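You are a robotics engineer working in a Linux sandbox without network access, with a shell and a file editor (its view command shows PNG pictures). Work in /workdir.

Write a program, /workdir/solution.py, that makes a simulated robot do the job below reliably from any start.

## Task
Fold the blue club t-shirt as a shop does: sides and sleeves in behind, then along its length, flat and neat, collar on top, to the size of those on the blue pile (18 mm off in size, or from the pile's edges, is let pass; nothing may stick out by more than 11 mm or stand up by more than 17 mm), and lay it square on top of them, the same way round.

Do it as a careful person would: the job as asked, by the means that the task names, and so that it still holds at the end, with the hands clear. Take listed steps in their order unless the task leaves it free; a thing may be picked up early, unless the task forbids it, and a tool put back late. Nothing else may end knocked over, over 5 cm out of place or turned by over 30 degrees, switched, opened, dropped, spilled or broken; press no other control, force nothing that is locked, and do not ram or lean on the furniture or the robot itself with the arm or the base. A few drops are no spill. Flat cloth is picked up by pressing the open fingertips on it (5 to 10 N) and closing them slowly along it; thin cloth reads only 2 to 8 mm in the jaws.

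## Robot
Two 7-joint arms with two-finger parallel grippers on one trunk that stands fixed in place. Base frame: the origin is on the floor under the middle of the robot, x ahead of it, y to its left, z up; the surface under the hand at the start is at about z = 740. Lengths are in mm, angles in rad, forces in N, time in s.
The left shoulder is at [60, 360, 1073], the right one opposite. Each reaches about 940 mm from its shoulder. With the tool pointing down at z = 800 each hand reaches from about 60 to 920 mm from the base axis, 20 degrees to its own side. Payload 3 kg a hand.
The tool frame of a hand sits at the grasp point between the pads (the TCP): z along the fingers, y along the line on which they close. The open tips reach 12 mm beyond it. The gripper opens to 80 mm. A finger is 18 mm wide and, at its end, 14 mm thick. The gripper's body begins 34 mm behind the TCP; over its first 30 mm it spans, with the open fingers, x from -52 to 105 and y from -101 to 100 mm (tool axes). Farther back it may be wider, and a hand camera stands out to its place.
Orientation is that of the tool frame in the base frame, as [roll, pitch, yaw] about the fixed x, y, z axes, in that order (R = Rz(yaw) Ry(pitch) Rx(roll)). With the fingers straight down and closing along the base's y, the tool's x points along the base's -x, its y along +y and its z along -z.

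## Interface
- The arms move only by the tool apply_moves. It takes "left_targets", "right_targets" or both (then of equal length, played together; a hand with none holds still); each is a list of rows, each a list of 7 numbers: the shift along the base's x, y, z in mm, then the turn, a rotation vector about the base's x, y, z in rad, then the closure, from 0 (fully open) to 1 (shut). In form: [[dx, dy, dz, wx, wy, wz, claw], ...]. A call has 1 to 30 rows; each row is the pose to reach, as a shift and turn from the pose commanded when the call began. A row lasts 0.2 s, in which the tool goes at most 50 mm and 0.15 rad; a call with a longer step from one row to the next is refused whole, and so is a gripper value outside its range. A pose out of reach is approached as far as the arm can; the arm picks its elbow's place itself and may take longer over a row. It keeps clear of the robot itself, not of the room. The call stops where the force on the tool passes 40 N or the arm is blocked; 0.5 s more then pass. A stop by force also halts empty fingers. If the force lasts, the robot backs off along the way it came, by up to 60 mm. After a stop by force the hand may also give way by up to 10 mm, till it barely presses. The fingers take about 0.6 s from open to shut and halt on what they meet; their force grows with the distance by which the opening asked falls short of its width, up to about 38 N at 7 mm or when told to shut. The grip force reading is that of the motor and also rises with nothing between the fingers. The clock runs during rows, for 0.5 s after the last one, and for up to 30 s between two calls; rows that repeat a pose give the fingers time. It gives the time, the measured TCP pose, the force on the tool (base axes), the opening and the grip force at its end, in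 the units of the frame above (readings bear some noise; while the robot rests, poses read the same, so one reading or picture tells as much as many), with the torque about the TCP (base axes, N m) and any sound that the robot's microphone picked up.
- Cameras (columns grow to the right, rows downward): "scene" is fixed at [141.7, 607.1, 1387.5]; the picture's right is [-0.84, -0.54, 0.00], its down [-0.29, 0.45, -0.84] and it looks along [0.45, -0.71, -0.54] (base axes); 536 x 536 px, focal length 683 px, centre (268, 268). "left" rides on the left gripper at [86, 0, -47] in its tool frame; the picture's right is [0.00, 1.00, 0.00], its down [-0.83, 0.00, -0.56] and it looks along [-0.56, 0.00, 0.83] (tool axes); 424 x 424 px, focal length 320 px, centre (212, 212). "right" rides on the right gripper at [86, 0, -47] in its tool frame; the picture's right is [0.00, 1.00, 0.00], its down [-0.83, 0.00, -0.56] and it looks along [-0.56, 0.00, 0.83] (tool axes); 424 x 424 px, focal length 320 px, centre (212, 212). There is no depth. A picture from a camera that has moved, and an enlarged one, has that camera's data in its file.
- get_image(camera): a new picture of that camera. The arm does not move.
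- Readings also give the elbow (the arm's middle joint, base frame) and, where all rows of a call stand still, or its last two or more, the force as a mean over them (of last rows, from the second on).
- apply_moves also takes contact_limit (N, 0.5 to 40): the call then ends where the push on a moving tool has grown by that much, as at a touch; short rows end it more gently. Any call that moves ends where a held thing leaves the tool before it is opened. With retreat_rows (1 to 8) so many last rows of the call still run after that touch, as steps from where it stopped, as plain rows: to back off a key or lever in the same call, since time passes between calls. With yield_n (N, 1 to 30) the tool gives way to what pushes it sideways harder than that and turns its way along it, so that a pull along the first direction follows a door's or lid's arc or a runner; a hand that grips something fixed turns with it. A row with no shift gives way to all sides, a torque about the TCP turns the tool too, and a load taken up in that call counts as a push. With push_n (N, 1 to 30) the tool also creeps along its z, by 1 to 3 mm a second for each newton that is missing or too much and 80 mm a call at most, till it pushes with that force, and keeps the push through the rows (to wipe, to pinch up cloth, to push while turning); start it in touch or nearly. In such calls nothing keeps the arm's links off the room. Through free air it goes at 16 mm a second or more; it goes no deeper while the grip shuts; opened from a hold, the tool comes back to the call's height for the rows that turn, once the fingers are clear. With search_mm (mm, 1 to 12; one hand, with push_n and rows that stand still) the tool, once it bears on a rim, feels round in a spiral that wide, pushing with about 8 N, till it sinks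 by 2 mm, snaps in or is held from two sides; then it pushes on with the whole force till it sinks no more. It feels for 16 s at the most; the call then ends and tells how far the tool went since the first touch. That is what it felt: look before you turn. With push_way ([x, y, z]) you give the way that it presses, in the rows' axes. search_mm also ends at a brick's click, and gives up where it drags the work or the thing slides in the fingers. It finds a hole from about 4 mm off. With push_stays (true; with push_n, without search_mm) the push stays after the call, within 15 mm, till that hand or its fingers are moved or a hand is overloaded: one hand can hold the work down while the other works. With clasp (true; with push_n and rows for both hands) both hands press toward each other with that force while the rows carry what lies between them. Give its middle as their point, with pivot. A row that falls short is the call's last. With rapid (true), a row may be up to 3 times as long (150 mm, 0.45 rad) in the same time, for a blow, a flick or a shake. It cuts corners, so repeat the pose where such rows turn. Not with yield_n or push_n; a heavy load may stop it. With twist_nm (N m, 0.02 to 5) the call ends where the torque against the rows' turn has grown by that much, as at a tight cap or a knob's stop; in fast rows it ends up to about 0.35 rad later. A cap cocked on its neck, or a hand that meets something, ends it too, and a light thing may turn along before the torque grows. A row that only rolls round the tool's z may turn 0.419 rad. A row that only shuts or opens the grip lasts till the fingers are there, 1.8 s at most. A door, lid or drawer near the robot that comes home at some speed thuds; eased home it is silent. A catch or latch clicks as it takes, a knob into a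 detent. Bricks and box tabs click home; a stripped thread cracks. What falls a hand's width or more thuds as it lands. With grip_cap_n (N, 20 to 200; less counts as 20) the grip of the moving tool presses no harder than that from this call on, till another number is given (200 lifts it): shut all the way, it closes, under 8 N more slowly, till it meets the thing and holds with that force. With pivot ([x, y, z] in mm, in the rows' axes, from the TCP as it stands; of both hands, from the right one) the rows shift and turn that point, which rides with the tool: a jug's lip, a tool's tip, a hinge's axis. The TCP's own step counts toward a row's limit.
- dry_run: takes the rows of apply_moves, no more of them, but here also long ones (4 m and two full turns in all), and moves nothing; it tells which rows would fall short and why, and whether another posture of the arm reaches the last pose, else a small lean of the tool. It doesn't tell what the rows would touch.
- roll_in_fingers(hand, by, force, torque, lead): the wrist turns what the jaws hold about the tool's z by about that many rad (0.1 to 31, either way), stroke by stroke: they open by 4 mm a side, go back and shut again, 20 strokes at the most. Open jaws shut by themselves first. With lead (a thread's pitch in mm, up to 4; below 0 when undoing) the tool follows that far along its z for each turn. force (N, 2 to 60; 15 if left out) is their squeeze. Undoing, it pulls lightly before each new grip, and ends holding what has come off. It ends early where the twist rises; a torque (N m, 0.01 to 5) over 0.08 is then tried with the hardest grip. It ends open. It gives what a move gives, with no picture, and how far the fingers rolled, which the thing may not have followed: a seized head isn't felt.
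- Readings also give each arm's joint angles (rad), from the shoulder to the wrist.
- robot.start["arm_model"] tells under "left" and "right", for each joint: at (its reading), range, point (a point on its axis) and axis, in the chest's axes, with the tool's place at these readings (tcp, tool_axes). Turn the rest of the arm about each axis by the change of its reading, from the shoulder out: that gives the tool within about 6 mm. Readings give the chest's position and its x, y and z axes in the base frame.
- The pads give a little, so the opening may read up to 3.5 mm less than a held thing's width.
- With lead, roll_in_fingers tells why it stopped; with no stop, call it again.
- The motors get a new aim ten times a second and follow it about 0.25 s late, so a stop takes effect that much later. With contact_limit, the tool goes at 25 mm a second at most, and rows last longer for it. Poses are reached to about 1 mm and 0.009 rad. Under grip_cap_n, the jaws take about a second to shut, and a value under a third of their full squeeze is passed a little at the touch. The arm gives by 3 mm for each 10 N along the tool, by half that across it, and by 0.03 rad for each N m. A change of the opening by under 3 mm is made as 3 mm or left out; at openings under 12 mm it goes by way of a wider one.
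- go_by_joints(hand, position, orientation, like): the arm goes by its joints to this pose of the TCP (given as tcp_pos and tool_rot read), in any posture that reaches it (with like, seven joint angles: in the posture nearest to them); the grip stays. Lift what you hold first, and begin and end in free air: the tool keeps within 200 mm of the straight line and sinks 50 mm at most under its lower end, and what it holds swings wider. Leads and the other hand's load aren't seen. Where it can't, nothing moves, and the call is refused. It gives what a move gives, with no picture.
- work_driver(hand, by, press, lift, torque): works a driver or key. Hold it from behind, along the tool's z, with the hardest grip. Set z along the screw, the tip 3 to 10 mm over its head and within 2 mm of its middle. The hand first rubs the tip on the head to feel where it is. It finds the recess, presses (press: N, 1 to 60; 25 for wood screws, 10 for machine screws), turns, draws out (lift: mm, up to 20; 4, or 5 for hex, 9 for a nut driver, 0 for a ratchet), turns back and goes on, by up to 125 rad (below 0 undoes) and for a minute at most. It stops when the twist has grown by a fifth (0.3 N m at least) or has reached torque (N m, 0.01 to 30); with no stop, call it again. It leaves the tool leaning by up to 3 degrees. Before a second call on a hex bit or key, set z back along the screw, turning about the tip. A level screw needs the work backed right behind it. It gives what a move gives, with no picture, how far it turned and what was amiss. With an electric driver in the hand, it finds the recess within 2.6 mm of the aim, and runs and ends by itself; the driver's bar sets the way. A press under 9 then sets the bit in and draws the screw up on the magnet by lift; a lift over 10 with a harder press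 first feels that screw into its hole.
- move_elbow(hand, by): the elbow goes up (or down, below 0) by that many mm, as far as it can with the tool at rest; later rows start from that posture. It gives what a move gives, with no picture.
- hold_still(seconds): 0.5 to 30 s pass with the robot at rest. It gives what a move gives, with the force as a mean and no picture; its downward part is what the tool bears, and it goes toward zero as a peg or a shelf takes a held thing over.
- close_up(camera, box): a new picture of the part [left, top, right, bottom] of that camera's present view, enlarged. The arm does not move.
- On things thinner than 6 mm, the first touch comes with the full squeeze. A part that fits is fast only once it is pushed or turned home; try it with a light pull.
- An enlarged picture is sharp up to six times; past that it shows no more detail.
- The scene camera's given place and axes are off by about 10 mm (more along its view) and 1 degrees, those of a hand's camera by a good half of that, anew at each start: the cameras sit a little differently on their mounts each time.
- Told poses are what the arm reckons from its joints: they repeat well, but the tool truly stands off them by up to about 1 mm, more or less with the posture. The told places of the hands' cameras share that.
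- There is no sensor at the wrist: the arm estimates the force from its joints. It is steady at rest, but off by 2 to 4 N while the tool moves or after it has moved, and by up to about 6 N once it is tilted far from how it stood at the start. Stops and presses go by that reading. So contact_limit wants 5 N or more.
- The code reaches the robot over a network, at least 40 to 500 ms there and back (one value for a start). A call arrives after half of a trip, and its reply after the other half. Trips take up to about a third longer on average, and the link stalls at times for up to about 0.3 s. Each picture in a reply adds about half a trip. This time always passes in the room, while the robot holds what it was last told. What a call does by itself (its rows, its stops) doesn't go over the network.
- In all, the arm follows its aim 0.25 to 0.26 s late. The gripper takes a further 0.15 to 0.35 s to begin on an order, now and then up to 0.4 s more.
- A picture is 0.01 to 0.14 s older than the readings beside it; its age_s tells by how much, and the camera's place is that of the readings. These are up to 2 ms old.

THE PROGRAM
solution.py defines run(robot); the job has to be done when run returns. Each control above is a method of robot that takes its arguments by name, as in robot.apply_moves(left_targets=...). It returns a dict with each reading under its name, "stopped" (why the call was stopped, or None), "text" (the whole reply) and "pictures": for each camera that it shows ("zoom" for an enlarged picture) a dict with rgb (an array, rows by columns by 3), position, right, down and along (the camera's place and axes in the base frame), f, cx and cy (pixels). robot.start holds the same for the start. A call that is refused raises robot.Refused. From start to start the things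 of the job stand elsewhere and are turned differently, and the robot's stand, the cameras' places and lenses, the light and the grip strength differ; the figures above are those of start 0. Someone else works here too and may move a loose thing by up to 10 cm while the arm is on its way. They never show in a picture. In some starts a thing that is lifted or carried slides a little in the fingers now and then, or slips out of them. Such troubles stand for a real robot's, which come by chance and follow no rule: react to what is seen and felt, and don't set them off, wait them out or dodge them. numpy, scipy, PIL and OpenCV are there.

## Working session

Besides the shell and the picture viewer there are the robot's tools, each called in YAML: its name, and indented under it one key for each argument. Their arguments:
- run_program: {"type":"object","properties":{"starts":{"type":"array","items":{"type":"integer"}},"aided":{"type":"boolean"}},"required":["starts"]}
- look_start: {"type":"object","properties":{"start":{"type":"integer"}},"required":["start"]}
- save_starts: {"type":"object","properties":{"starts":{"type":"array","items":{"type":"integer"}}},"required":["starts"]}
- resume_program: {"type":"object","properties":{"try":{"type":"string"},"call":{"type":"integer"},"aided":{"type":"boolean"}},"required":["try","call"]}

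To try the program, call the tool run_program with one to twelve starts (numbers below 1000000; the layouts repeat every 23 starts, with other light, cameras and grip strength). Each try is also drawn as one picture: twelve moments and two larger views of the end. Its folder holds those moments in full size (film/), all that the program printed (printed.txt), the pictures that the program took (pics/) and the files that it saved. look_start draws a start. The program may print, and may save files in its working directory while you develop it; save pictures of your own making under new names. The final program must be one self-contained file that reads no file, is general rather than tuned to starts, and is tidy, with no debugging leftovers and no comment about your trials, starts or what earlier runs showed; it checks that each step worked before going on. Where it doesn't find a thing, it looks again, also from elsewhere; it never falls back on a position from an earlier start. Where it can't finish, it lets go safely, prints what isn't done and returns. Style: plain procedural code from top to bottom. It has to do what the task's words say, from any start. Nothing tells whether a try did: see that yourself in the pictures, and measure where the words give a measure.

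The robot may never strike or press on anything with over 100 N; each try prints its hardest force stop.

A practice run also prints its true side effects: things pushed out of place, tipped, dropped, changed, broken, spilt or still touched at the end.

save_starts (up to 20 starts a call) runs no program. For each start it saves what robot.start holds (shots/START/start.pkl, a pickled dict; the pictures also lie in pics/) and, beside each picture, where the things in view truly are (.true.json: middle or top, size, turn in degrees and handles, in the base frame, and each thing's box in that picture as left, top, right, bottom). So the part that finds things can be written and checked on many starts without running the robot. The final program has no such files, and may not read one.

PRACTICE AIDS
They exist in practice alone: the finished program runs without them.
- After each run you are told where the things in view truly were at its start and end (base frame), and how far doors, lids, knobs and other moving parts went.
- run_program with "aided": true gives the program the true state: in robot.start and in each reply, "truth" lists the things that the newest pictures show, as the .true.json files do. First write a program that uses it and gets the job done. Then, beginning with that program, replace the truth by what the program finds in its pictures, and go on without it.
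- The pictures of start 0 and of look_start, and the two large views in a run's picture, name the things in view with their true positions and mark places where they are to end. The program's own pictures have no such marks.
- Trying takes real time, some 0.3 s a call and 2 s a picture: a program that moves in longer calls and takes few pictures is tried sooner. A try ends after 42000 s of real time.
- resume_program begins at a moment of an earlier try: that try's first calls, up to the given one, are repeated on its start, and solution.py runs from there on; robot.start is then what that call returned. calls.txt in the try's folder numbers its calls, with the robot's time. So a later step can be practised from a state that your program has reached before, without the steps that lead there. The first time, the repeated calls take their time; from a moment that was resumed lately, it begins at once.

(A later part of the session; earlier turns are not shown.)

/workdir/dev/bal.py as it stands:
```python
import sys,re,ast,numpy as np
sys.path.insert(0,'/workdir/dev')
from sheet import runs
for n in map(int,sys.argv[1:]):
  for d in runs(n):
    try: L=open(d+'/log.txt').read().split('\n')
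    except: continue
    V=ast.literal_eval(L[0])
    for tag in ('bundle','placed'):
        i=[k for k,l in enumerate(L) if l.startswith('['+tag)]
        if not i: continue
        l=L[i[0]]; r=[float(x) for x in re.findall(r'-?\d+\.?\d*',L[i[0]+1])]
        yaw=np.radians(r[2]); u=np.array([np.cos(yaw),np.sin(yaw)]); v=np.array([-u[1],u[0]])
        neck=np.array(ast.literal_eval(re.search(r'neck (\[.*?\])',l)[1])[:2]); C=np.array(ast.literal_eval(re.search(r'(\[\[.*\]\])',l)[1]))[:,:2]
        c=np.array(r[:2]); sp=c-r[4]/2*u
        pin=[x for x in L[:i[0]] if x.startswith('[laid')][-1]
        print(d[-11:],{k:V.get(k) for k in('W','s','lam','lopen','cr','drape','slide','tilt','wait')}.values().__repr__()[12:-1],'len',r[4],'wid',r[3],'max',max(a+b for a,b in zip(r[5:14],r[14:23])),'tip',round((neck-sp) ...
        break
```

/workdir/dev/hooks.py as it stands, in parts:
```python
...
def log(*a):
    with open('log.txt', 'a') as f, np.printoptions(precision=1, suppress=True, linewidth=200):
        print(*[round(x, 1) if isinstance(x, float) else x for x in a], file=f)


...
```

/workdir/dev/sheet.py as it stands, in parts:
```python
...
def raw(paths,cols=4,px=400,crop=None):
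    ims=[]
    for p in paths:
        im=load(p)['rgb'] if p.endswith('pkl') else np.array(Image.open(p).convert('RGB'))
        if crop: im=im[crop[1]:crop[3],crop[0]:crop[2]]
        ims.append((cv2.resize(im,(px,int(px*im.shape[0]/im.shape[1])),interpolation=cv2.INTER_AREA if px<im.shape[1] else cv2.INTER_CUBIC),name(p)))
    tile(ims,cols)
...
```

```bash
cd /workdir/runs; for d in 022_start*; do echo == $d; grep -E '!!|edges|placed |pinched' $d/log.txt | cut -c1-170; done; cd ../dev; python hmap.py 022 splaced placed 781; python bal.py 022
```

```text
== 022_start400
[pinched] t=63.8 real=526 L[738, -9, 755, -185] w4.0/15.8 Fz8.0 R[303, 34, 755, -6] w3.2/41.1 Fz6.7 top 760.0 c [539, -78, 743] neck [763, -91, 742] [[295, 109, 742], [26
[pinched] t=105.4 real=1285 L[737, 110, 755, -174] w3.2/40.7 Fz7.2 R[303, 65, 755, 6] w2.4/6.7 Fz6.7 top 760.0 c [539, 148, 744] neck [757, 197, 742] [[277, 187, 741], [2
   !! stopped in row 2 (left hand): the force on the tool changed by as much as was asked; the commanded pose now lies on the row's line, as far along as the tool got [] 
[pinched] t=193.1 real=2271 L[524, 216, 760, -85] w7.6/8.0 Fz11.4 R[534, 134, 757, 95] w5.6/5.6 Fz9.8 top 770.0 c [539, 185, 748] neck [736, 188, 742] [[293, 194, 742], [
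   placed [ 527.  -127.1] 18.4 199.2 244.7 L [ 86.  98.  99.  95.  99. 100. 100. 103.  94.] R [ 88.  93.  98. 100.  99. 101. 101. 100.  96.]
   edges -4.1 9.7 5.1 2.0 [([525, -127, 771], 16.0), ([535, -124, 750], 17.0)]
== 022_start401
[pinched] t=66.5 real=576 L[745, 98, 755, -178] w4.6/6.8 Fz7.2 R[305, 86, 755, 2] w3.6/23.9 Fz7.1 top 760.0 c [556, 4, 743] neck [780, 18, 742] [[289, 155, 742], [301, -1
[pinched] t=109.4 real=1285 L[758, 111, 755, -174] w4.0/24.1 Fz6.4 R[319, 65, 755, 6] w4.0/8.8 Fz7.2 top 759.0 c [556, 149, 745] neck [776, 198, 742] [[292, 194, 742], [3
   !! stopped in row 2 (left hand): the force on the tool changed by as much as was asked; the commanded pose now lies on the row's line, as far along as the tool got [] 
[pinched] t=192.9 real=2155 L[541, 214, 758, -84] w6.9/16.5 Fz9.0 R[550, 131, 759, 96] w8.2/16.3 Fz9.2 top 766.0 c [551, 171, 746] neck [755, 187, 742] [[312, 187, 742], 
   placed [ 590.7 -139.8] -11.2 199.3 249.0 L [ 91. 100.  98.  99. 100. 100. 100. 101. 101.] R [ 93.  99.  98. 100. 100. 100. 100. 100. 100.]
   edges -2.3 13.8 4.2 8.3 [([587, -132, 771], -10.0), ([594, -145, 750], -10.0)]
== 022_start402
[pinched] t=60.1 real=336 L[759, -5, 755, -190] w3.9/19.3 Fz7.6 R[329, 73, 755, -10] w3.9/20.0 Fz4.2 top 760.0 c [556, -58, 743] neck [777, -90, 742] [[328, 148, 742], [2
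[pinched] t=97.5 real=1300 L[756, 112, 754, -173] w4.2/19.8 Fz6.7 R[324, 59, 755, 7] w4.2/19.9 Fz6.0 top 761.0 c [559, 147, 745] neck [777, 195, 742] [[300, 174, 742], [3
   !! stopped in row 2 (right hand): the force on the tool changed by as much as was asked; the commanded pose now lies on the row's line, as far along as the tool got []
[pinched] t=177.8 real=2152 L[540, 210, 758, -83] w7.0/18.1 Fz8.0 R[551, 128, 759, 97] w7.3/14.9 Fz9.8 top 772.0 c [552, 170, 747] neck [753, 192, 742] [[322, 171, 742], 
   placed [ 555.7 -135.7] -1.9 202.1 258.2 L [ 99. 100.  99.  99. 102. 101. 103. 102. 101.] R [ 50.  98.  99. 101. 102. 102. 102. 101.  99.]
   edges -7.0 16.6 5.4 5.4 [([551, -131, 771], -2.0), ([558, -135, 750], -1.0)]
== 022_start403
[pinched] t=60.4 real=500 L[739, 123, 755, -189] w4.0/8.7 Fz8.1 R[308, 196, 755, -9] w4.0/28.3 Fz6.7 top 759.0 c [537, 63, 743] neck [759, 33, 742] [[307, 267, 742], [252
[pinched] t=100.3 real=1245 L[744, 113, 755, -174] w4.8/8.2 Fz6.6 R[309, 64, 755, 7] w4.0/28.8 Fz7.2 top 760.0 c [546, 145, 744] neck [763, 195, 742] [[281, 182, 741], [3
   !! stopped in row 2 (left hand): the force on the tool changed by as much as was asked; the commanded pose now lies on the row's line, as far along as the tool got [] 
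[pinched] t=182.6 real=2244 L[528, 216, 758, -83] w8.5/6.6 Fz7.8 R[537, 134, 758, 97] w6.0/22.2 Fz10.3 top 772.0 c [539, 176, 746] neck [739, 200, 742] [[302, 192, 742], 
   placed [ 538.2 -130.5] 22.3 200.0 249.3 L [ 88.  95.  95.  97.  99. 100. 103. 105. 104.] R [ 84.  94.  95.  98.  98. 102. 103. 103. 102.]
   edges -4.8 10.5 -1.0 3.7 [([535, -125, 771], 23.0), ([544, -127, 750], 24.0)]
== 022_start404
[pinched] t=66.1 real=543 L[760, 43, 755, -174] w4.2/8.8 Fz6.9 R[320, 1, 756, 5] w4.2/25.1 Fz6.6 top 758.0 c [576, -65, 743] neck [798, -38, 742] [[301, 74, 742], [334, -
[pinched] t=111.8 real=1267 L[770, 114, 755, -172] w3.9/25.1 Fz6.7 R[333, 56, 755, 8] w3.9/24.7 Fz5.9 top 760.0 c [571, 147, 745] neck [789, 198, 742] [[311, 172, 742], [
[pinched] t=203.3 real=2150 L[552, 213, 758, -83] w6.7/20.9 Fz8.0 R[562, 130, 759, 98] w6.7/17.6 Fz8.0 top 768.0 c [564, 170, 746] neck [767, 190, 742] [[330, 166, 742], 
   placed [ 576.6 -131.6] 7.3 208.1 249.8 L [ 96.  99. 100. 102. 104. 106. 108. 107. 106.] R [ 88.  99.  99. 101. 104. 105. 107. 106. 104.]
   edges -4.1 12.9 7.4 6.4 [([572, -129, 771], 7.0), ([582, -126, 750], 8.0)]
== 022_start405
[pinched] t=64.0 real=520 L[738, 101, 754, -177] w3.9/14.3 Fz7.2 R[301, 81, 755, 2] w3.9/9.6 Fz7.7 top 757.0 c [552, 1, 743] neck [775, 20, 742] [[282, 150, 742], [302, -
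[pinched] t=103.3 real=1081 L[756, 119, 755, -172] w3.2/45.2 Fz6.8 R[322, 61, 755, 8] w3.2/45.0 Fz6.1 top 761.0 c [557, 146, 745] neck [775, 198, 742] [[294, 180, 741], [
   !! stopped in row 2 (left hand): the force on the tool changed by as much as was asked; the commanded pose now lies on the row's line, as far along as the tool got [] 
[pinched] t=187.7 real=2023 L[539, 220, 758, -82] w7.6/12.6 Fz9.1 R[550, 138, 758, 98] w7.8/15.1 Fz9.2 top 769.0 c [550, 181, 747] neck [752, 200, 742] [[320, 191, 742], 
   placed [ 654.1 -128.2] 14.8 211.5 250.8 L [102. 103. 102. 102. 105. 106. 110. 111. 109.] R [ 97. 100. 100. 102. 105. 107. 108. 109. 109.]
   edges -4.8 11.6 5.5 8.1 [([651, -126, 771], 14.0), ([662, -123, 750], 13.0)]
== 022_start406
[pinched] t=75.5 real=553 L[722, 97, 755, -173] w3.2/40.9 Fz7.1 R[288, 44, 755, 8] w4.6/12.0 Fz7.4 top 758.0 c [544, -14, 743] neck [765, 19, 742] [[265, 117, 742], [306,
[pinched] t=126.9 real=1395 L[747, 114, 754, -171] w4.6/13.6 Fz6.5 R[314, 53, 755, 8] w3.4/41.1 Fz7.0 top 760.0 c [546, 148, 745] neck [764, 198, 742] [[287, 171, 747], [
   !! stopped in row 2 (left hand): the force on the tool changed by as much as was asked; the commanded pose now lies on the row's line, as far along as the tool got [] 
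[pinched] t=227.2 real=2849 L[526, 211, 758, -81] w7.0/16.2 Fz8.0 R[541, 130, 758, 99] w7.8/9.5 Fz9.0 top 770.0 c [540, 174, 746] neck [743, 200, 742] [[306, 173, 742], [
   placed [ 641.9 -128.1] 12.4 221.7 252.6 L [103. 104. 105. 107. 109. 114. 116. 116. 113.] R [ 98. 103. 105. 106. 109. 113. 115. 116. 114.]
   edges -1.9 15.1 11.6 9.1 [([637, -128, 771], 12.0), ([648, -125, 750], 11.0)]
== 022_start407
[pinched] t=62.1 real=524 L[713, 103, 754, -179] w4.4/7.1 Fz7.9 R[278, 95, 755, 1] w4.4/21.2 Fz6.6 top 761.0 c [526, 8, 743] neck [749, 22, 742] [[261, 164, 742], [272, -
[pinched] t=97.8 real=1044 L[739, 110, 755, -174] w4.1/21.0 Fz6.5 R[306, 62, 755, 6] w4.1/21.5 Fz5.9 top 760.0 c [542, 145, 745] neck [760, 198, 742] [[277, 179, 746], [3
   !! stopped in row 2 (left hand): the force on the tool changed by as much as was asked; the commanded pose now lies on the row's line, as far along as the tool got [] 
[pinched] t=175.1 real=1776 L[525, 215, 758, -84] w7.3/13.3 Fz10.0 R[534, 131, 759, 96] w7.0/15.2 Fz8.6 top 766.0 c [535, 173, 746] neck [739, 195, 742] [[297, 180, 742],
   placed [ 651.4 -131.7] 9.9 203.3 250.2 L [ 97.  99.  99. 100. 100. 102. 105. 104. 104.] R [ 86.  97.  98. 100. 102. 103. 103. 103. 102.]
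   edges -1.3 12.7 8.2 4.7 [([644, -127, 771], 12.0), ([655, -124, 750], 12.0)]
== 022_start408
[pinched] t=61.8 real=499 L[730, 108, 755, -178] w4.2/16.1 Fz8.1 R[296, 97, 755, 2] w3.4/13.2 Fz7.2 top 758.0 c [545, 13, 743] neck [769, 30, 742] [[277, 163, 742], [293,
[pinched] t=104.8 real=1276 L[746, 112, 755, -172] w3.4/42.6 Fz6.1 R[314, 56, 755, 7] w4.2/13.6 Fz6.8 top 761.0 c [547, 148, 745] neck [765, 201, 742] [[285, 181, 741], [
   !! stopped in row 2 (left hand): the force on the tool changed by as much as was asked; the commanded pose now lies on the row's line, as far along as the tool got [] 
[pinched] t=191.1 real=2783 L[531, 214, 759, -83] w7.7/11.4 Fz9.0 R[541, 131, 759, 97] w7.0/10.7 Fz8.9 top 773.0 c [541, 173, 747] neck [742, 192, 742] [[311, 180, 742], 
   placed [ 645.  -126.9] 13.1 218.6 252.9 L [ 98. 108. 105. 105. 108. 110. 115. 114. 106.] R [ 97. 104. 105. 107. 109. 110. 112. 113. 111.]
   edges -10.6 9.8 13.3 10.8 [([647, -125, 771], 11.0), ([658, -122, 750], 10.0)]
== 022_start409
[pinched] t=64.7 real=424 L[715, 53, 755, -171] w4.0/21.2 Fz6.0 R[282, -16, 755, 9] w2.9/20.5 Fz6.8 top 758.0 c [540, -67, 743] neck [759, -22, 742] [[255, 49, 742], [313
[pinched] t=104.5 real=1082 L[747, 118, 754, -173] w4.0/21.4 Fz6.5 R[312, 65, 755, 7] w2.9/21.3 Fz7.0 top 760.0 c [546, 147, 744] neck [763, 202, 742] [[283, 183, 742], [
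   !! stopped in row 2 (left hand): the force on the tool changed by as much as was asked; the commanded pose now lies on the row's line, as far along as the tool got [] 
[pinched] t=191.5 real=1877 L[531, 218, 758, -83] w7.6/17.0 Fz9.4 R[540, 136, 758, 97] w7.2/14.4 Fz8.9 top 767.0 c [541, 176, 746] neck [744, 198, 742] [[300, 179, 742], 
   placed [ 611.3 -138.4] -6.9 205.7 249.3 L [ 95.  97.  97. 100. 103. 104. 106. 108. 105.] R [ 91.  95.  97. 100. 102. 105. 106. 106. 106.]
   edges 0.1 18.8 4.6 6.8 [([605, -131, 771], -6.0), ([611, -139, 750], -6.0)]
== 022_start410
   !! joints refused right [285. 243. 865.  -1.   0.   0.]
[pinched] t=71.2 real=502 L[721, 237, 755, -181] w3.4/37.9 Fz8.8 R[286, 245, 755, -1] w3.6/38.0 Fz8.0 top 758.0 c [533, 149, 743] neck [756, 153, 742] [[274, 314, 742], [
[pinched] t=120.3 real=1492 L[739, 166, 755, -173] w4.4/11.5 Fz6.1 R[308, 111, 755, 7] w4.6/11.0 Fz8.3 top 760.0 c [544, 196, 744] neck [760, 252, 742] [[277, 241, 742], 
   !! stopped in row 2 (left hand): the force on the tool changed by as much as was asked; the commanded pose now lies on the row's line, as far along as the tool got [] 
[pinched] t=211.6 real=2575 L[523, 266, 758, -82] w8.0/8.1 Fz10.6 R[534, 184, 758, 97] w7.1/29.2 Fz9.8 top 773.0 c [537, 224, 747] neck [734, 253, 742] [[301, 235, 742], 
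   placed [ 561.9 -135.8] 2.3 200.7 251.7 L [ 89.  96.  96.  98. 101. 101. 103. 103. 102.] R [ 89.  95.  97.  98.  99. 101. 102. 102. 103.]
   edges -10.1 6.2 0.7 2.8 [([565, -131, 771], 3.0), ([576, -132, 750], 3.0)]
== 022_start411
[pinched] t=60.5 real=483 L[744, 87, 755, -191] w4.3/10.6 Fz6.8 R[313, 166, 755, -11] w3.6/36.4 Fz10.0 top 760.0 c [539, 35, 743] neck [761, 4, 742] [[308, 234, 742], [25
[pinched] t=103.1 real=1278 L[739, 110, 755, -174] w4.6/11.9 Fz7.6 R[304, 66, 755, 6] w2.6/10.9 Fz6.5 top 761.0 c [539, 149, 745] neck [756, 200, 742] [[273, 196, 742], [
   !! stopped in row 2 (left hand): the force on the tool changed by as much as was asked; the commanded pose now lies on the row's line, as far along as the tool got [] 
[pinched] t=183.5 real=2093 L[526, 213, 761, -84] w3.3/35.9 Fz8.4 R[533, 131, 757, 96] w3.6/35.7 Fz8.1 top 776.0 c [541, 185, 748] neck [740, 197, 742] [[291, 200, 742], 
   !! stopped in row 2 (left hand): the force on the tool changed by as much as was asked; the commanded pose now lies on the row's line, as far along as the tool got [] 
[pinched] t=220.0 real=2736 L[527, 214, 760, -85] w7.6/27.1 Fz9.5 R[535, 131, 757, 95] w4.6/23.5 Fz9.1 top 774.0 c [539, 184, 748] neck [731, 191, 742] [[300, 199, 742], 
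   !! stopped in row 2 (left hand): the force on the tool changed by as much as was asked; the commanded pose now lies on the row's line, as far along as the tool got [] 
[pinched] t=257.0 real=3443 L[527, 212, 760, -85] w8.6/18.6 Fz8.7 R[534, 129, 757, 95] w4.3/35.7 Fz9.6 top 775.0 c [538, 184, 748] neck [728, 191, 742] [[303, 198, 742], 
   !! stopped in row 2 (left hand): the force on the tool changed by as much as was asked; the commanded pose now lies on the row's line, as far along as the tool got [] 
[pinched] t=294.2 real=4156 L[529, 212, 760, -85] w8.6/13.5 Fz8.7 R[535, 129, 756, 95] w5.9/7.3 Fz9.2 top 776.0 c [539, 183, 748] neck [726, 181, 742] [[307, 200, 742], [
   placed [ 567.8 -128.4] 8.5 217.2 257.1 L [ 62. 108. 105. 103. 106. 112. 114. 113. 104.] R [ 94. 100. 100. 106. 110. 112. 113. 110. 104.]
   edges -27.1 -1.6 21.9 6.3 [([584, -128, 771], 9.0), ([595, -125, 750], 9.0)]
start400 [10. 23. 32. 38. 42. 44.]
start401 [14. 19. 22. 27. 31. 32.]
start402 [15. 19. 23. 26. 28. 29.]
start403 [14. 21. 23. 26. 27. 28.]
start404 [14. 17. 19. 21. 23. 24.]
start405 [15. 20. 22. 24. 26. 27.]
start406 [15. 19. 21. 23. 25. 27.]
start407 [15. 19. 21. 26. 30. 31.]
start408 [13. 18. 20. 22. 25. 26.]
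start409 [11. 16. 19. 21. 23. 26.]
start410 [13. 21. 24. 26. 28. 30.]
start411 [ 7. 22. 27. 29. 32. 35.]
22_start400 [None, None, None, None, None, None, None, None, None] len 244.7 wid 199.2 max 203.0 tip 238 hem [235. 216.] b -13 v neck/hem 8 [ 61. -13.] ['4.4', '3.2']
22_start401 [None, None, None, None, None, None, None, None, None] len 249.0 wid 199.3 max 201.0 tip 248 hem [247. 234.] b -8 v neck/hem -1 [ 59. -14.] ['6.6', '7.3']
22_start402 [None, None, None, None, None, None, None, None, None] len 258.2 wid 202.1 max 205.0 tip 252 hem [223. 252.] b -14 v neck/hem -2 [ 32. -48.] ['7.0', '6.8']
22_start403 [None, None, None, None, None, None, None, None, None] len 249.3 wid 200.0 max 208.0 tip 246 hem [241. 245.] b -3 v neck/hem -3 [ 67. -37.] ['7.8', '5.8']
22_start404 [None, None, None, None, None, None, None, None, None] len 249.8 wid 208.1 max 215.0 tip 247 hem [241. 244.] b -4 v neck/hem -3 [ 38. -49.] ['6.2', '6.4']
22_start405 [None, None, None, None, None, None, None, None, None] len 250.8 wid 211.5 max 220.0 tip 246 hem [241. 255.] b 2 v neck/hem -15 [ 69. -42.] ['7.1', '7.1']
22_start406 [None, None, None, None, None, None, None, None, None] len 252.6 wid 221.7 max 232.0 tip 247 hem [245. 257.] b 4 v neck/hem -5 [ 54. -74.] ['6.5', '7.2']
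22_start407 [None, None, None, None, None, None, None, None, None] len 250.2 wid 203.3 max 208.0 tip 247 hem [244. 245.] b -3 v neck/hem 0 [ 44. -17.] ['7.0', '6.5']
22_start408 [None, None, None, None, None, None, None, None, None] len 252.9 wid 218.6 max 227.0 tip 249 hem [244. 246.] b -4 v neck/hem -11 [ 72. -39.] ['6.6', '6.7']
22_start409 [None, None, None, None, None, None, None, None, None] len 249.3 wid 205.7 max 214.0 tip 245 hem [251. 246.] b 4 v neck/hem -6 [ 70. -26.] ['6.8', '6.5']
22_start410 [None, None, None, None, None, None, None, None, None] len 251.7 wid 200.7 max 205.0 tip 248 hem [243. 240.] b -7 v neck/hem -1 [ 49. -29.] ['7.3', '6.9']
22_start411 [None, None, None, None, None, None, None, None, None] len 257.1 wid 217.2 max 227.0 tip 264 hem [243. 211.] b -37 v neck/hem -3 [99. -9.] ['8.2', '5.6']
```

View /tmp/m.png

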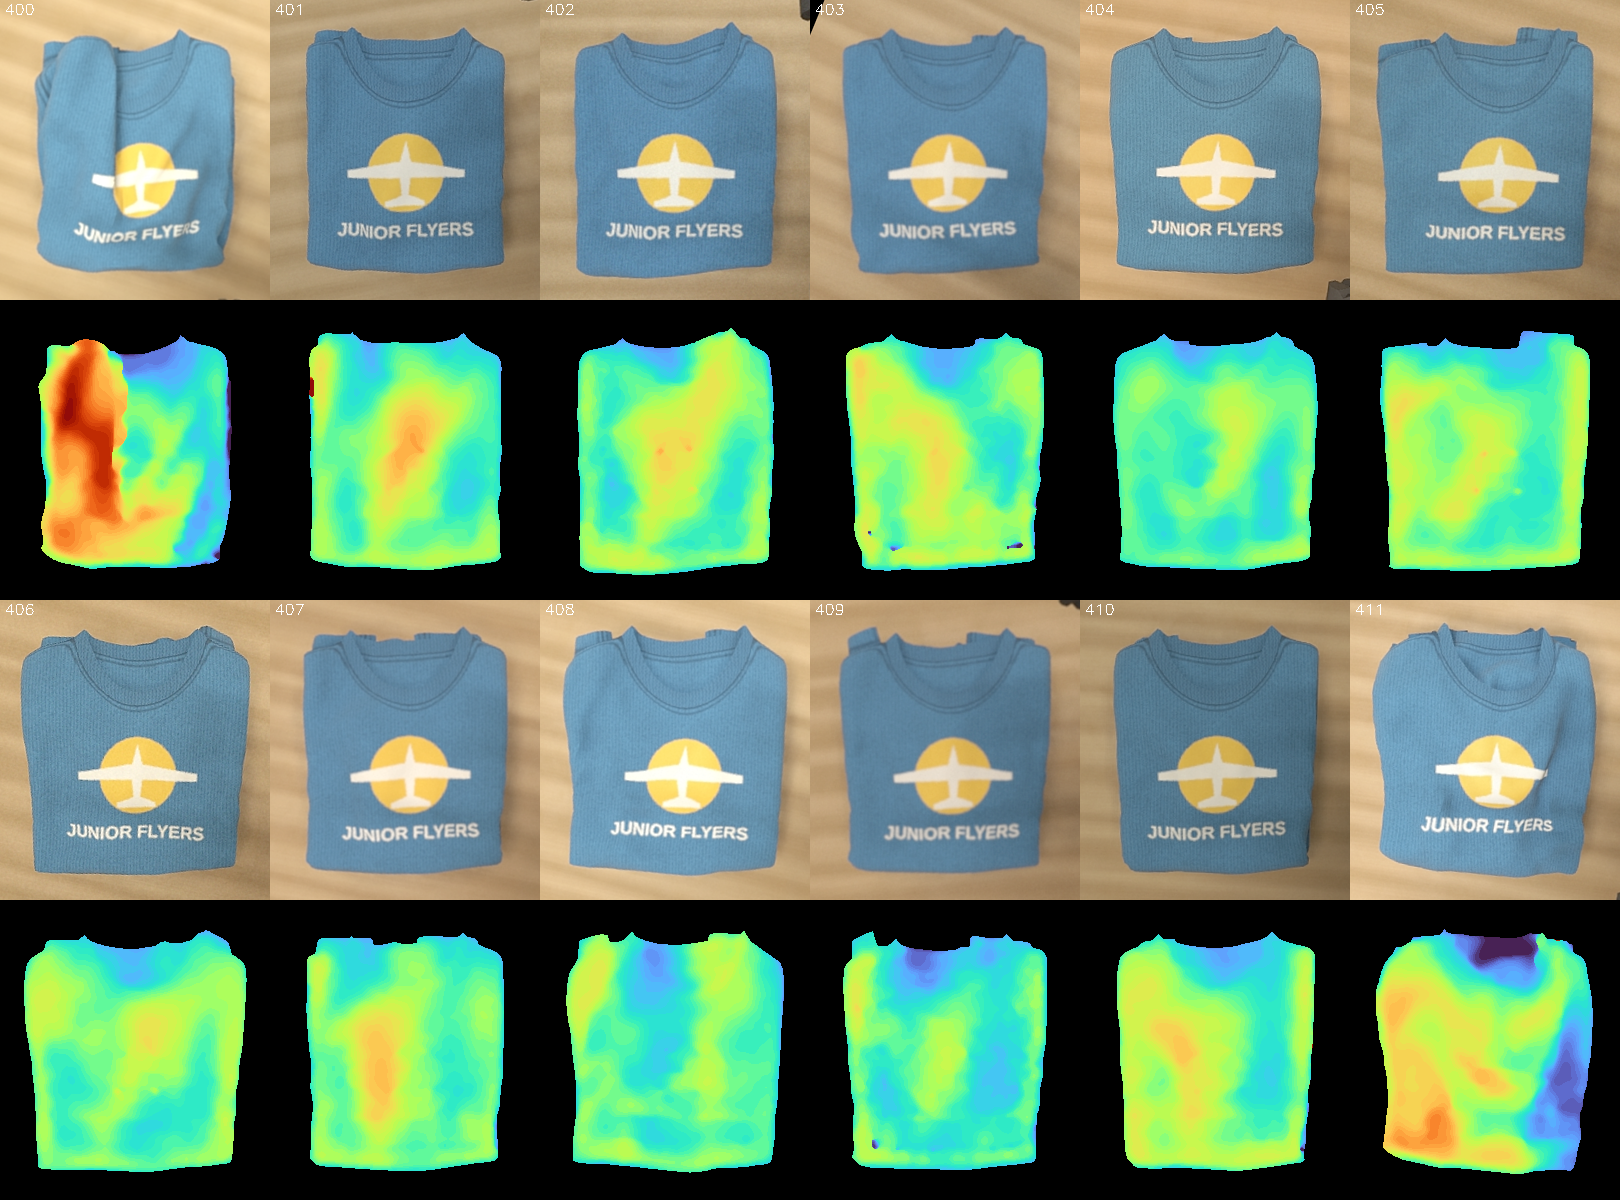

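```bash
cd /workdir/runs; cut -c1-260 022_start400/log.txt | head -32; echo; cut -c1-260 022_start411/log.txt | head -34; ls 022_start400 022_start411 | head -100; cat ../dev/sheet.py
```

```text
{}
[start] t=0.0 real=0  top 747.0 c [538, -84, 742] neck [761, -105, 742] [[297, 122, 742], [262, -241, 743], [639, -369, 743], [690, 178, 743]]
calibrate right [ 0.4  0.8  0.1 -0.8  0.8 -1.9]
[pile] t=27.9 real=80  top 747.0 c [538, -84, 742] neck [761, -105, 742] [[297, 122, 742], [262, -241, 743], [639, -369, 743], [690, 178, 743]]
pile [ 678.2 -557.1] 16.9 203.6 232.5 [([677, -556, 771], 17.0), ([687, -543, 750], 14.0)]
calibrate left [ 0.2 -0.5 -0.   0.9  0.5  0.3]
spread [279.7 -61.1] -5.3 497.2
   near left 330 [0.  0.  1.  1.4]
   near right 371 [1.  1.4 2.  2.8]
[pinched] t=63.8 real=526 L[738, -9, 755, -185] w4.0/15.8 Fz8.0 R[303, 34, 755, -6] w3.2/41.1 Fz6.7 top 760.0 c [539, -78, 743] neck [763, -91, 742] [[295, 109, 742], [264, -228, 742], [640, -356, 742], [696, 163, 744]]
[top] t=68.2 real=728 L[737, -28, 945, -185] w4.0/15.2 Fz0.9 R[298, 14, 945, -6] w3.2/41.0 Fz-0.7 top 941.0 c [540, -47, 828] neck [765, -45, 849] [[287, 27, 857], [272, -106, 742], [644, -245, 742], [668, 16, 773]]
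[laid] t=72.2 real=895 L[717, 288, 761, -173] w4.0/15.5 Fz2.4 R[280, 239, 761, 7] w3.2/41.6 Fz1.8 top 762.0 c [538, 151, 745] neck [756, 210, 742] [[274, 189, 741], [296, -24, 742], [690, -73, 742], [659, 136, 746]]
[released] t=75.2 real=978 L[717, 289, 873, -173] w22.0/0.2 Fz1.4 R[280, 238, 874, 7] w22.0/0.0 Fz-2.0 top 760.0 c [539, 150, 744] neck [756, 209, 742] [[277, 188, 742], [297, -23, 742], [690, -73, 742], [659, 136, 746]]
half [278.6 156.5] 6.0 182.0 -83.8 [95. 97. 98. 96. 96. 97. 97. 97. 96. 96. 98. 95.]
   near left 337 [2.5 2.9 3.5 3.8]
   near right 363 [1.6 3.5 4.5 5.5]
[pinched] t=105.4 real=1285 L[737, 110, 755, -174] w3.2/40.7 Fz7.2 R[303, 65, 755, 6] w2.4/6.7 Fz6.7 top 760.0 c [539, 148, 744] neck [757, 197, 742] [[277, 187, 741], [294, -10, 748], [696, -64, 742], [662, 133, 742]]
[top] t=108.8 real=1400 L[720, 283, 945, -174] w3.2/41.3 Fz1.3 R[283, 238, 944, 6] w2.4/6.4 Fz-1.3 top 941.0 c [535, 251, 812] neck [748, 284, 846] [[279, 186, 742], [291, 223, 854], [660, 258, 761], [662, 136, 748]]
[laid] t=111.6 real=1524 L[739, 107, 762, -174] w3.2/40.9 Fz1.5 R[300, 61, 762, 6] w2.4/6.8 Fz-0.8 top 773.0 c [542, 186, 750] neck [756, 193, 742] [[279, 187, 742], [302, 134, 742], [660, 250, 750], [663, 132, 741]]
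[released] t=114.5 real=1611 L[739, 107, 874, -174] w22.4/0.2 Fz0.9 R[300, 60, 874, 6] w22.4/0.1 Fz-0.8 top 772.0 c [542, 187, 749] neck [755, 194, 742] [[279, 187, 742], [302, 137, 742], [659, 251, 748], [662, 132, 742]]
[strip] t=124.9 real=1637  top 772.0 c [542, 187, 749] neck [755, 194, 742] [[279, 187, 742], [302, 137, 742], [659, 251, 748], [662, 132, 742]]
   strip [523.3 174.2] 5.3 188.3 488.3 L [91. 91. 94. 94. 93. 94. 95. 96. 96.] R [98. 96. 94. 93. 93. 94. 95. 96. 94.]
[pile] t=130.5 real=1652  top 772.0 c [542, 187, 749] neck [755, 194, 742] [[279, 187, 742], [302, 137, 742], [659, 251, 748], [662, 132, 742]]
pile [ 678.  -557.2] 17.0 203.6 232.7 [([677, -556, 771], 17.0), ([687, -543, 750], 14.0)]
   near right 272 [2.1 3.  3.5 5.3]
[down] t=137.7 real=1668 R[715, -678, 766, -78] w80.0/0.1 Fz-1.3 top 772.0 c [542, 187, 749] neck [755, 194, 742] [[279, 187, 742], [302, 137, 742], [659, 251, 748], [662, 132, 742]]
[shoved] t=161.6 real=1803 R[544, -241, 757, -77] w80.0/0.2 Fz1.2 top 772.0 c [542, 187, 749] neck [755, 194, 742] [[279, 187, 742], [302, 137, 742], [659, 251, 748], [662, 132, 742]]
   wanted [ 509.3 -130. ] 17.0
[pile] t=165.7 real=1816  top 772.0 c [542, 187, 749] neck [755, 194, 742] [[279, 187, 742], [302, 137, 742], [659, 251, 748], [662, 132, 742]]
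pile [ 524.6 -128.8] 17.3 202.6 232.3 [([525, -127, 771], 16.0), ([687, -543, 750], 14.0)]
[strip] t=170.8 real=1830  top 772.0 c [542, 187, 749] neck [755, 194, 742] [[279, 187, 742], [302, 137, 742], [659, 251, 748], [662, 132, 742]]
   strip [523.2 174. ] 5.2 188.4 487.9 L [92. 92. 94. 94. 94. 94. 95. 96. 96.] R [98. 97. 94. 93. 93. 93. 95. 96. 94.]

{}
[start] t=0.0 real=0  top 747.0 c [538, 29, 742] neck [759, -9, 742] [[313, 253, 742], [251, -106, 743], [616, -263, 743], [710, 278, 743]]
calibrate right [ 0.2 -0.5  0.  -0.2 -0.4  1.2]
[pile] t=25.3 real=72  top 747.0 c [538, 29, 742] neck [759, -9, 742] [[313, 253, 742], [251, -106, 743], [616, -263, 743], [710, 278, 743]]
pile [ 654.  -452.5] 10.0 203.0 232.8 [([655, -451, 771], 10.0), ([666, -439, 750], 7.0)]
calibrate left [ 0.5  0.1  0.  -0.7  0.5 -2. ]
spread [282.6  72.6] -9.9 498.1
   near left 366 [0.  1.  1.  1.4]
   near right 360 [0.  1.  1.  1.4]
[pinched] t=60.5 real=483 L[744, 87, 755, -191] w4.3/10.6 Fz6.8 R[313, 166, 755, -11] w3.6/36.4 Fz10.0 top 760.0 c [539, 35, 743] neck [761, 4, 742] [[308, 234, 742], [253, -92, 742], [617, -250, 742], [714, 262, 744]]
[top] t=64.5 real=658 L[720, -59, 945, -191] w4.3/10.6 Fz-1.2 R[285, 19, 944, -11] w3.6/35.6 Fz1.1 top 942.0 c [522, -54, 828] neck [746, -67, 848] [[271, 27, 876], [252, -90, 742], [617, -247, 742], [652, -25, 769]]
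[laid] t=69.5 real=870 L[720, 288, 761, -173] w4.3/10.1 Fz0.3 R[283, 239, 762, 7] w3.6/36.0 Fz3.4 top 763.0 c [540, 152, 745] neck [759, 212, 742] [[273, 198, 742], [299, -23, 742], [693, -72, 742], [666, 135, 741]]
[released] t=72.7 real=958 L[719, 288, 873, -173] w22.1/0.1 Fz-0.7 R[283, 238, 875, 7] w21.4/0.1 Fz3.1 top 764.0 c [538, 151, 745] neck [755, 211, 742] [[273, 197, 742], [297, -23, 742], [692, -71, 742], [664, 135, 741]]
half [279.4 157.7] 5.9 182.0 -83.8 [97. 98. 96. 96. 96. 96. 97. 96. 96. 97. 97. 96.]
   near left 351 [2.2 3.  3.  3.6]
   near right 336 [3. 4. 4. 5.]
[pinched] t=103.1 real=1278 L[739, 110, 755, -174] w4.6/11.9 Fz7.6 R[304, 66, 755, 6] w2.6/10.9 Fz6.5 top 761.0 c [539, 149, 745] neck [756, 200, 742] [[273, 196, 742], [295, -9, 743], [697, -60, 742], [664, 132, 741]]
[top] t=106.5 real=1393 L[722, 284, 946, -174] w4.6/11.6 Fz-1.0 R[284, 239, 944, 6] w2.6/10.9 Fz1.2 top 942.0 c [534, 252, 812] neck [745, 277, 838] [[275, 195, 742], [289, 229, 853], [665, 259, 769], [664, 131, 742]]
[laid] t=109.5 real=1517 L[741, 107, 761, -174] w4.6/11.6 Fz1.3 R[301, 62, 762, 6] w2.6/10.7 Fz2.7 top 770.0 c [541, 185, 750] neck [754, 199, 742] [[275, 195, 742], [300, 135, 742], [660, 248, 747], [664, 130, 741]]
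[released] t=112.5 real=1602 L[741, 108, 874, -174] w21.4/0.0 Fz0.0 R[301, 62, 874, 6] w22.4/0.1 Fz0.3 top 770.0 c [542, 186, 749] neck [754, 201, 742] [[275, 195, 742], [302, 137, 742], [660, 248, 746], [664, 130, 741]]
[strip] t=122.7 real=1627  top 770.0 c [542, 186, 749] neck [754, 201, 742] [[275, 195, 742], [302, 137, 742], [660, 248, 746], [664, 130, 741]]
   strip [523.7 171.7] 5.7 197.1 489.6 L [ 99.  99.  98.  99.  98.  98.  98. 100.  97.] R [ 95.  96.  98.  99. 101.  99.  98.  99.  95.]
[pile] t=128.1 real=1642  top 770.0 c [542, 186, 749] neck [754, 201, 742] [[275, 195, 742], [302, 137, 742], [660, 248, 746], [664, 130, 741]]
pile [ 654.5 -452.7] 10.1 203.0 233.1 [([655, -451, 771], 10.0), ([666, -439, 750], 7.0)]
   near right 227 [2. 3. 4. 4.]
[down] t=135.2 real=1659 R[677, -577, 766, -84] w79.5/0.1 Fz2.3 top 770.0 c [542, 186, 749] neck [754, 201, 742] [[275, 195, 742], [302, 137, 742], [660, 248, 746], [664, 130, 741]]
[shoved] t=153.5 real=1762 R[592, -243, 757, -84] w79.5/0.1 Fz-0.2 top 770.0 c [542, 186, 749] neck [754, 201, 742] [[275, 195, 742], [302, 137, 742], [660, 248, 746], [664, 130, 741]]
   wanted [ 570.6 -130. ] 10.1
[pile] t=157.6 real=1774  top 770.0 c [542, 186, 749] neck [754, 201, 742] [[275, 195, 742], [302, 137, 742], [660, 248, 746], [664, 130, 741]]
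pile [ 582.8 -130.7] 9.7 202.6 232.1 [([584, -128, 771], 9.0), ([595, -125, 750], 9.0)]
[strip] t=163.1 real=1790  top 770.0 c [542, 186, 749] neck [754, 201, 742] [[275, 195, 742], [302, 137, 742], [660, 248, 746], [664, 130, 741]]
   strip [523.5 171.5] 5.7 197.1 488.9 L [98. 99. 98. 99. 98. 98. 99. 99. 97.] R [ 95.  96.  98.  99. 101.  99.  98.  99.  95.]
   near left 384 [ 4.   5.   7.2 11. ]
   near right 366 [ 8.  14.  15.5 18. ]
022_start400:
01_shirt.pkl
02_shirt.pkl
03_pile.pkl
04_pile.pkl
05_shirt.pkl
06_near.pkl
07_near.pkl
08_shirt.pkl
09_near.pkl
10_near.pkl
11_shirt.pkl
12_pile.pkl
13_near.pkl
14_pile.pkl
15_shirt.pkl
16_near.pkl
17_near.pkl
18_hangS.pkl
19_pile.pkl
20_splaced.pkl
21_splaced.pkl
22_splaced.pkl
23_splaced.pkl
24_splaced.pkl
25_near.pkl
26_pile.pkl
calls.txt
film
film.png
log.txt
pics
printed.txt
solution.py

022_start411:
01_shirt.pkl
02_pile.pkl
03_shirt.pkl
04_near.pkl
05_near.pkl
06_shirt.pkl
07_near.pkl
08_near.pkl
09_shirt.pkl
10_pile.pkl
11_near.pkl
12_pile.pkl
13_shirt.pkl
14_near.pkl
15_near.pkl
16_shirt.pkl
17_near.pkl
18_near.pkl
19_shirt.pkl
20_near.pkl
21_near.pkl
22_shirt.pkl
23_near.pkl
24_near.pkl
25_hangS.pkl
26_pile.pkl
27_splaced.pkl
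28_splaced.pkl
29_splaced.pkl
30_splaced.pkl
31_splaced.pkl
32_near.pkl
33_pile.pkl
calls.txt
film
film.png
log.txt
pics
printed.txt
solution.py
import sys, glob, pickle, numpy as np, cv2
from PIL import Image
from scipy.spatial.transform import Rotation as Rot
def load(p): return pickle.load(open(p,'rb'))
def topview(pic,c,yaw,z,half=(170,150),res=1.0):
    e=pic.get('err',np.zeros(6)); told=np.column_stack([pic['right'],pic['down'],pic['along']])
    place,frame=pic['position']+told@e[3:],told@Rot.from_rotvec(e[:3]).as_matrix()
    a=np.radians(yaw); u=np.array([np.cos(a),np.sin(a)]); v=np.array([-u[1],u[0]])
    U,W=np.meshgrid(np.arange(half[0],-half[0],-res),np.arange(half[1],-half[1],-res),indexing='ij')
    xy=np.array(c)+U[...,None]*u+W[...,None]*v
    p=(np.dstack([xy,np.full(U.shape,z)])-place)@frame
    px=(p[...,:2]/np.maximum(p[...,2:],1)*pic['f']+[pic['cx']-.5,pic['cy']-.5]).astype('f4')
    return cv2.remap(pic['rgb'],px[...,0],px[...,1],cv2.INTER_CUBIC)
def tile(ims,cols,out='/tmp/m.png'):
    o=[]
    h=max(i.shape[0] for i,_ in ims); w=max(i.shape[1] for i,_ in ims)
    for im,t in ims:
        b=np.zeros((h,w,3),'u1'); b[:im.shape[0],:im.shape[1]]=np.clip(255*(im/255.)**0.75,0,255)
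        cv2.putText(b,t,(4,14),0,0.5,(255,255,255),1); o.append(b)
    while len(o)%cols: o.append(np.zeros_like(o[0]))
    Image.fromarray(np.vstack([np.hstack(o[i:i+cols]) for i in range(0,len(o),cols)])).save(out)
def name(p): return '/'.join(p.split('/')[-2:])[:-4].replace('start','')
def raw(paths,cols=4,px=400,crop=None):
    ims=[]
    for p in paths:
        im=load(p)['rgb'] if p.endswith('pkl') else np.array(Image.open(p).convert('RGB'))
        if crop: im=im[crop[1]:crop[3],crop[0]:crop[2]]
        ims.append((cv2.resize(im,(px,int(px*im.shape[0]/im.shape[1])),interpolation=cv2.INTER_AREA if px<im.shape[1] else cv2.INTER_CUBIC),name(p)))
    tile(ims,cols)
def runs(n): return sorted(glob.glob(f'/workdir/runs/{n:03d}_start*'),key=lambda d:int(d.split('start')[-1]))
def files(d,pat): return sorted(glob.glob(f'{d}/*_{pat}.pkl'))
def before(d,pat,k=1):
    al=files(d,'*'); f=files(d,pat)
    return al[al.index(f[0])-k] if f else None
```

View /workdir/runs/022_start400/film.png

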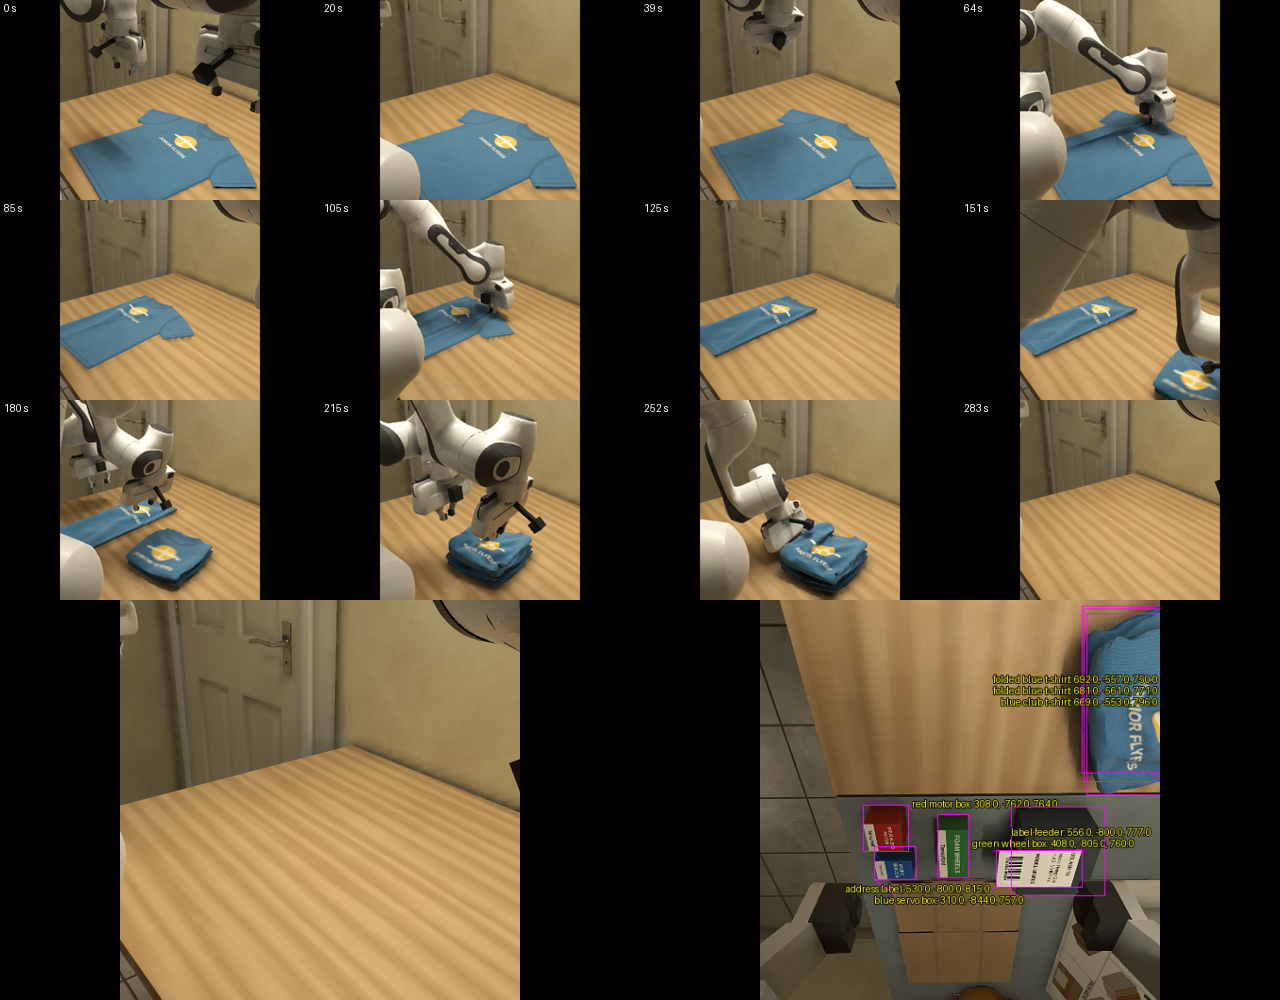

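```bash
cd /workdir/dev; cat > pin.py <<'E'
import re,glob,sys
for n in sys.argv[1:]:
  for d in sorted(glob.glob(f'/workdir/runs/{n}_start*'),key=lambda d:int(d.split('start')[-1])):
    try: L=open(d+'/log.txt').read().split('\n')
    except: continue
    out=[]
    for i,l in enumerate(L):
        if l.startswith('[top]'):
            w=re.findall(r'w([\d.]+)/([\d.]+)',l); c=re.search(r' c \[(-?\d+), (-?\d+), (-?\d+)\]',l)
            rel=next((x for x in L[i:] if x.startswith('[released]')),'')
            t=re.search(r'top ([\d.]+)',rel)
            out.append(f"L{w[0][0]}/{w[0][1]:>4} R{w[1][0]}/{w[1][1]:>4} cz{c.group(3) if c else '-'} top{t.group(1) if t else '-'}")
    print(d.split('/')[-1], ' | '.join(out))
E
python pin.py 017 018 019 020 021 022
python - <<'E'
from sheet import *
ims=[]
for d,fs in (('022_start400',['08_shirt','09_near','10_near','11_shirt']),('022_start411',['06_shirt','07_near','08_near','09_shirt'])):
    ims+= [f'/workdir/runs/{d}/{f}.pkl' for f in fs]
raw(ims,4,424)
E
```

```text
017_start0 L40.0/  30 R40.0/  30 cz742 top747.0 | L40.0/  30 R40.0/  30 cz742 top747.0
017_start1 L40.0/  30 R40.0/  30 cz742 top747.0 | L40.0/  30 R40.0/  30 cz742 top747.0
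017_start3 L39.9/  30 R39.9/  30 cz742 top748.0 | L39.9/  30 R39.9/  30 cz742 top748.0
017_start14 L40.0/  30 R40.0/  30 cz742 top748.0 | L40.0/  30 R40.0/  30 cz742 top748.0
017_start18 L40.0/  30 R40.0/  30 cz742 top747.0 | L40.0/  30 R40.0/  30 cz742 top747.0
017_start19 L40.0/  30 R40.0/  30 cz742 top747.0 | L40.0/  30 R40.0/  30 cz742 top747.0
018_start300 L3.2/37.5 R3.5/37.9 cz- top- | L3.5/34.8 R3.5/37.9 cz- top-
018_start301 L3.4/37.6 R2.1/38.1 cz- top- | L3.4/37.7 R3.4/38.1 cz- top-
018_start302 L3.6/11.3 R3.6/36.1 cz- top- | L4.6/ 9.6 R3.6/ 7.0 cz- top-
018_start303 L3.2/37.2 R4.2/10.3 cz- top- | L4.6/ 9.8 R4.6/10.9 cz- top-
018_start304 L3.5/25.4 R4.3/ 7.5 cz- top- | L3.9/25.2 R2.7/ 2.9 cz- top-
018_start305 L4.3/ 9.4 R3.5/37.4 cz- top- | L3.1/36.9 R3.5/36.8 cz- top-
018_start306 L3.6/25.2 R3.8/24.9 cz- top- | L4.8/ 7.1 R4.0/25.4 cz- top-
018_start307 L4.2/ 9.2 R3.4/39.3 cz- top- | L4.6/11.7 R4.4/13.3 cz- top-
018_start308 L4.2/11.4 R3.7/28.2 cz- top- | L4.8/ 8.2 R3.7/28.1 cz- top-
018_start309 L4.2/ 9.4 R4.5/11.3 cz- top- | L3.5/33.1 R4.0/11.5 cz- top-
018_start310 L4.0/11.4 R3.2/10.5 cz- top- | L3.6/37.2 R3.6/36.8 cz- top-
018_start311 L4.9/ 6.0 R3.9/ 5.5 cz- top- | L4.1/21.2 R3.9/ 6.9 cz- top-
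019_start0 
019_start1 
019_start3 
019_start4 
019_start7 
019_start9 
019_start10 
019_start12 
019_start14 
019_start18 
019_start20 
019_start22 
020_start0 
020_start1 
020_start2 
020_start3 
020_start5 
020_start6 
020_start7 
020_start10 
020_start14 
020_start15 
020_start18 
020_start19 
021_start312 L4.0/10.4 R4.8/11.3 cz828 top763.0 | L4.8/10.8 R3.5/37.2 cz826 top760.0
021_start313 L3.2/30.8 R3.8/31.0 cz828 top761.0 | L3.8/10.2 R3.8/30.6 cz826 top761.0
021_start314 L4.2/ 7.9 R3.8/22.8 cz827 top760.0 | L4.2/23.1 R3.8/23.1 cz826 top760.0
021_start315 L4.2/ 9.4 R3.8/31.0 cz827 top761.0 | L4.5/ 8.5 R3.8/30.2 cz827 top759.0
021_start316 L3.8/14.0 R3.6/10.0 cz827 top762.0 | L3.2/45.5 R4.2/16.7 cz826 top764.0
021_start317 L3.8/19.5 R4.5/19.7 cz827 top760.0 | L4.0/20.0 R3.6/20.3 cz826 top760.0
021_start318 L3.0/43.2 R3.8/ 8.3 cz824 top761.0 | L4.3/14.9 R4.6/11.4 cz824 top760.0
021_start319 L4.6/ 5.4 R4.3/21.8 cz825 top760.0 | L4.9/ 6.3 R3.8/ 6.3 cz825 top760.0
021_start320 L3.4/28.1 R4.0/28.2 cz828 top762.0 | L3.7/28.1 R3.7/28.6 cz825 top760.0
021_start321 L4.0/ 7.2 R3.8/ 7.3 cz827 top761.0 | L3.6/29.2 R4.0/10.5 cz826 top764.0
021_start322 L3.8/11.3 R3.2/42.3 cz826 top760.0 | L4.3/14.7 R3.2/41.9 cz826 top761.0
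021_start333 L3.3/41.8 R3.9/12.7 cz828 top766.0 | L4.5/13.0 R3.0/10.4 cz824 top762.0
022_start400 L4.0/15.2 R3.2/41.0 cz828 top760.0 | L3.2/41.3 R2.4/ 6.4 cz812 top772.0
022_start401 L4.3/ 6.7 R3.6/23.5 cz828 top767.0 | L4.0/23.9 R4.0/ 9.3 cz827 top761.0
022_start402 L3.6/20.2 R3.9/20.0 cz828 top760.0 | L4.2/20.3 R4.2/19.9 cz825 top761.0
022_start403 L4.0/ 8.7 R4.0/28.0 cz825 top759.0 | L4.8/ 8.0 R3.8/27.6 cz825 top764.0
022_start404 L4.2/ 9.1 R4.2/25.1 cz827 top760.0 | L3.9/24.9 R3.9/24.6 cz824 top760.0
022_start405 L3.9/13.4 R3.9/ 9.3 cz826 top760.0 | L3.2/45.2 R3.2/44.9 cz828 top765.0
022_start406 L3.2/40.5 R4.6/11.9 cz828 top760.0 | L4.6/13.4 R3.4/40.8 cz826 top764.0
022_start407 L4.2/ 6.7 R4.4/21.5 cz827 top760.0 | L4.1/21.0 R4.1/21.0 cz826 top760.0
022_start408 L4.0/16.1 R3.0/13.1 cz827 top763.0 | L3.4/43.1 R4.0/12.5 cz825 top761.0
022_start409 L4.0/21.3 R2.5/20.8 cz826 top760.0 | L4.0/21.1 R2.9/20.7 cz827 top760.0
022_start410 L3.1/38.0 R3.6/37.8 cz827 top759.0 | L4.2/12.2 R4.6/11.0 cz825 top765.0
022_start411 L4.3/10.6 R3.6/35.6 cz828 top764.0 | L4.6/11.6 R2.6/10.9 cz812 top770.0
```

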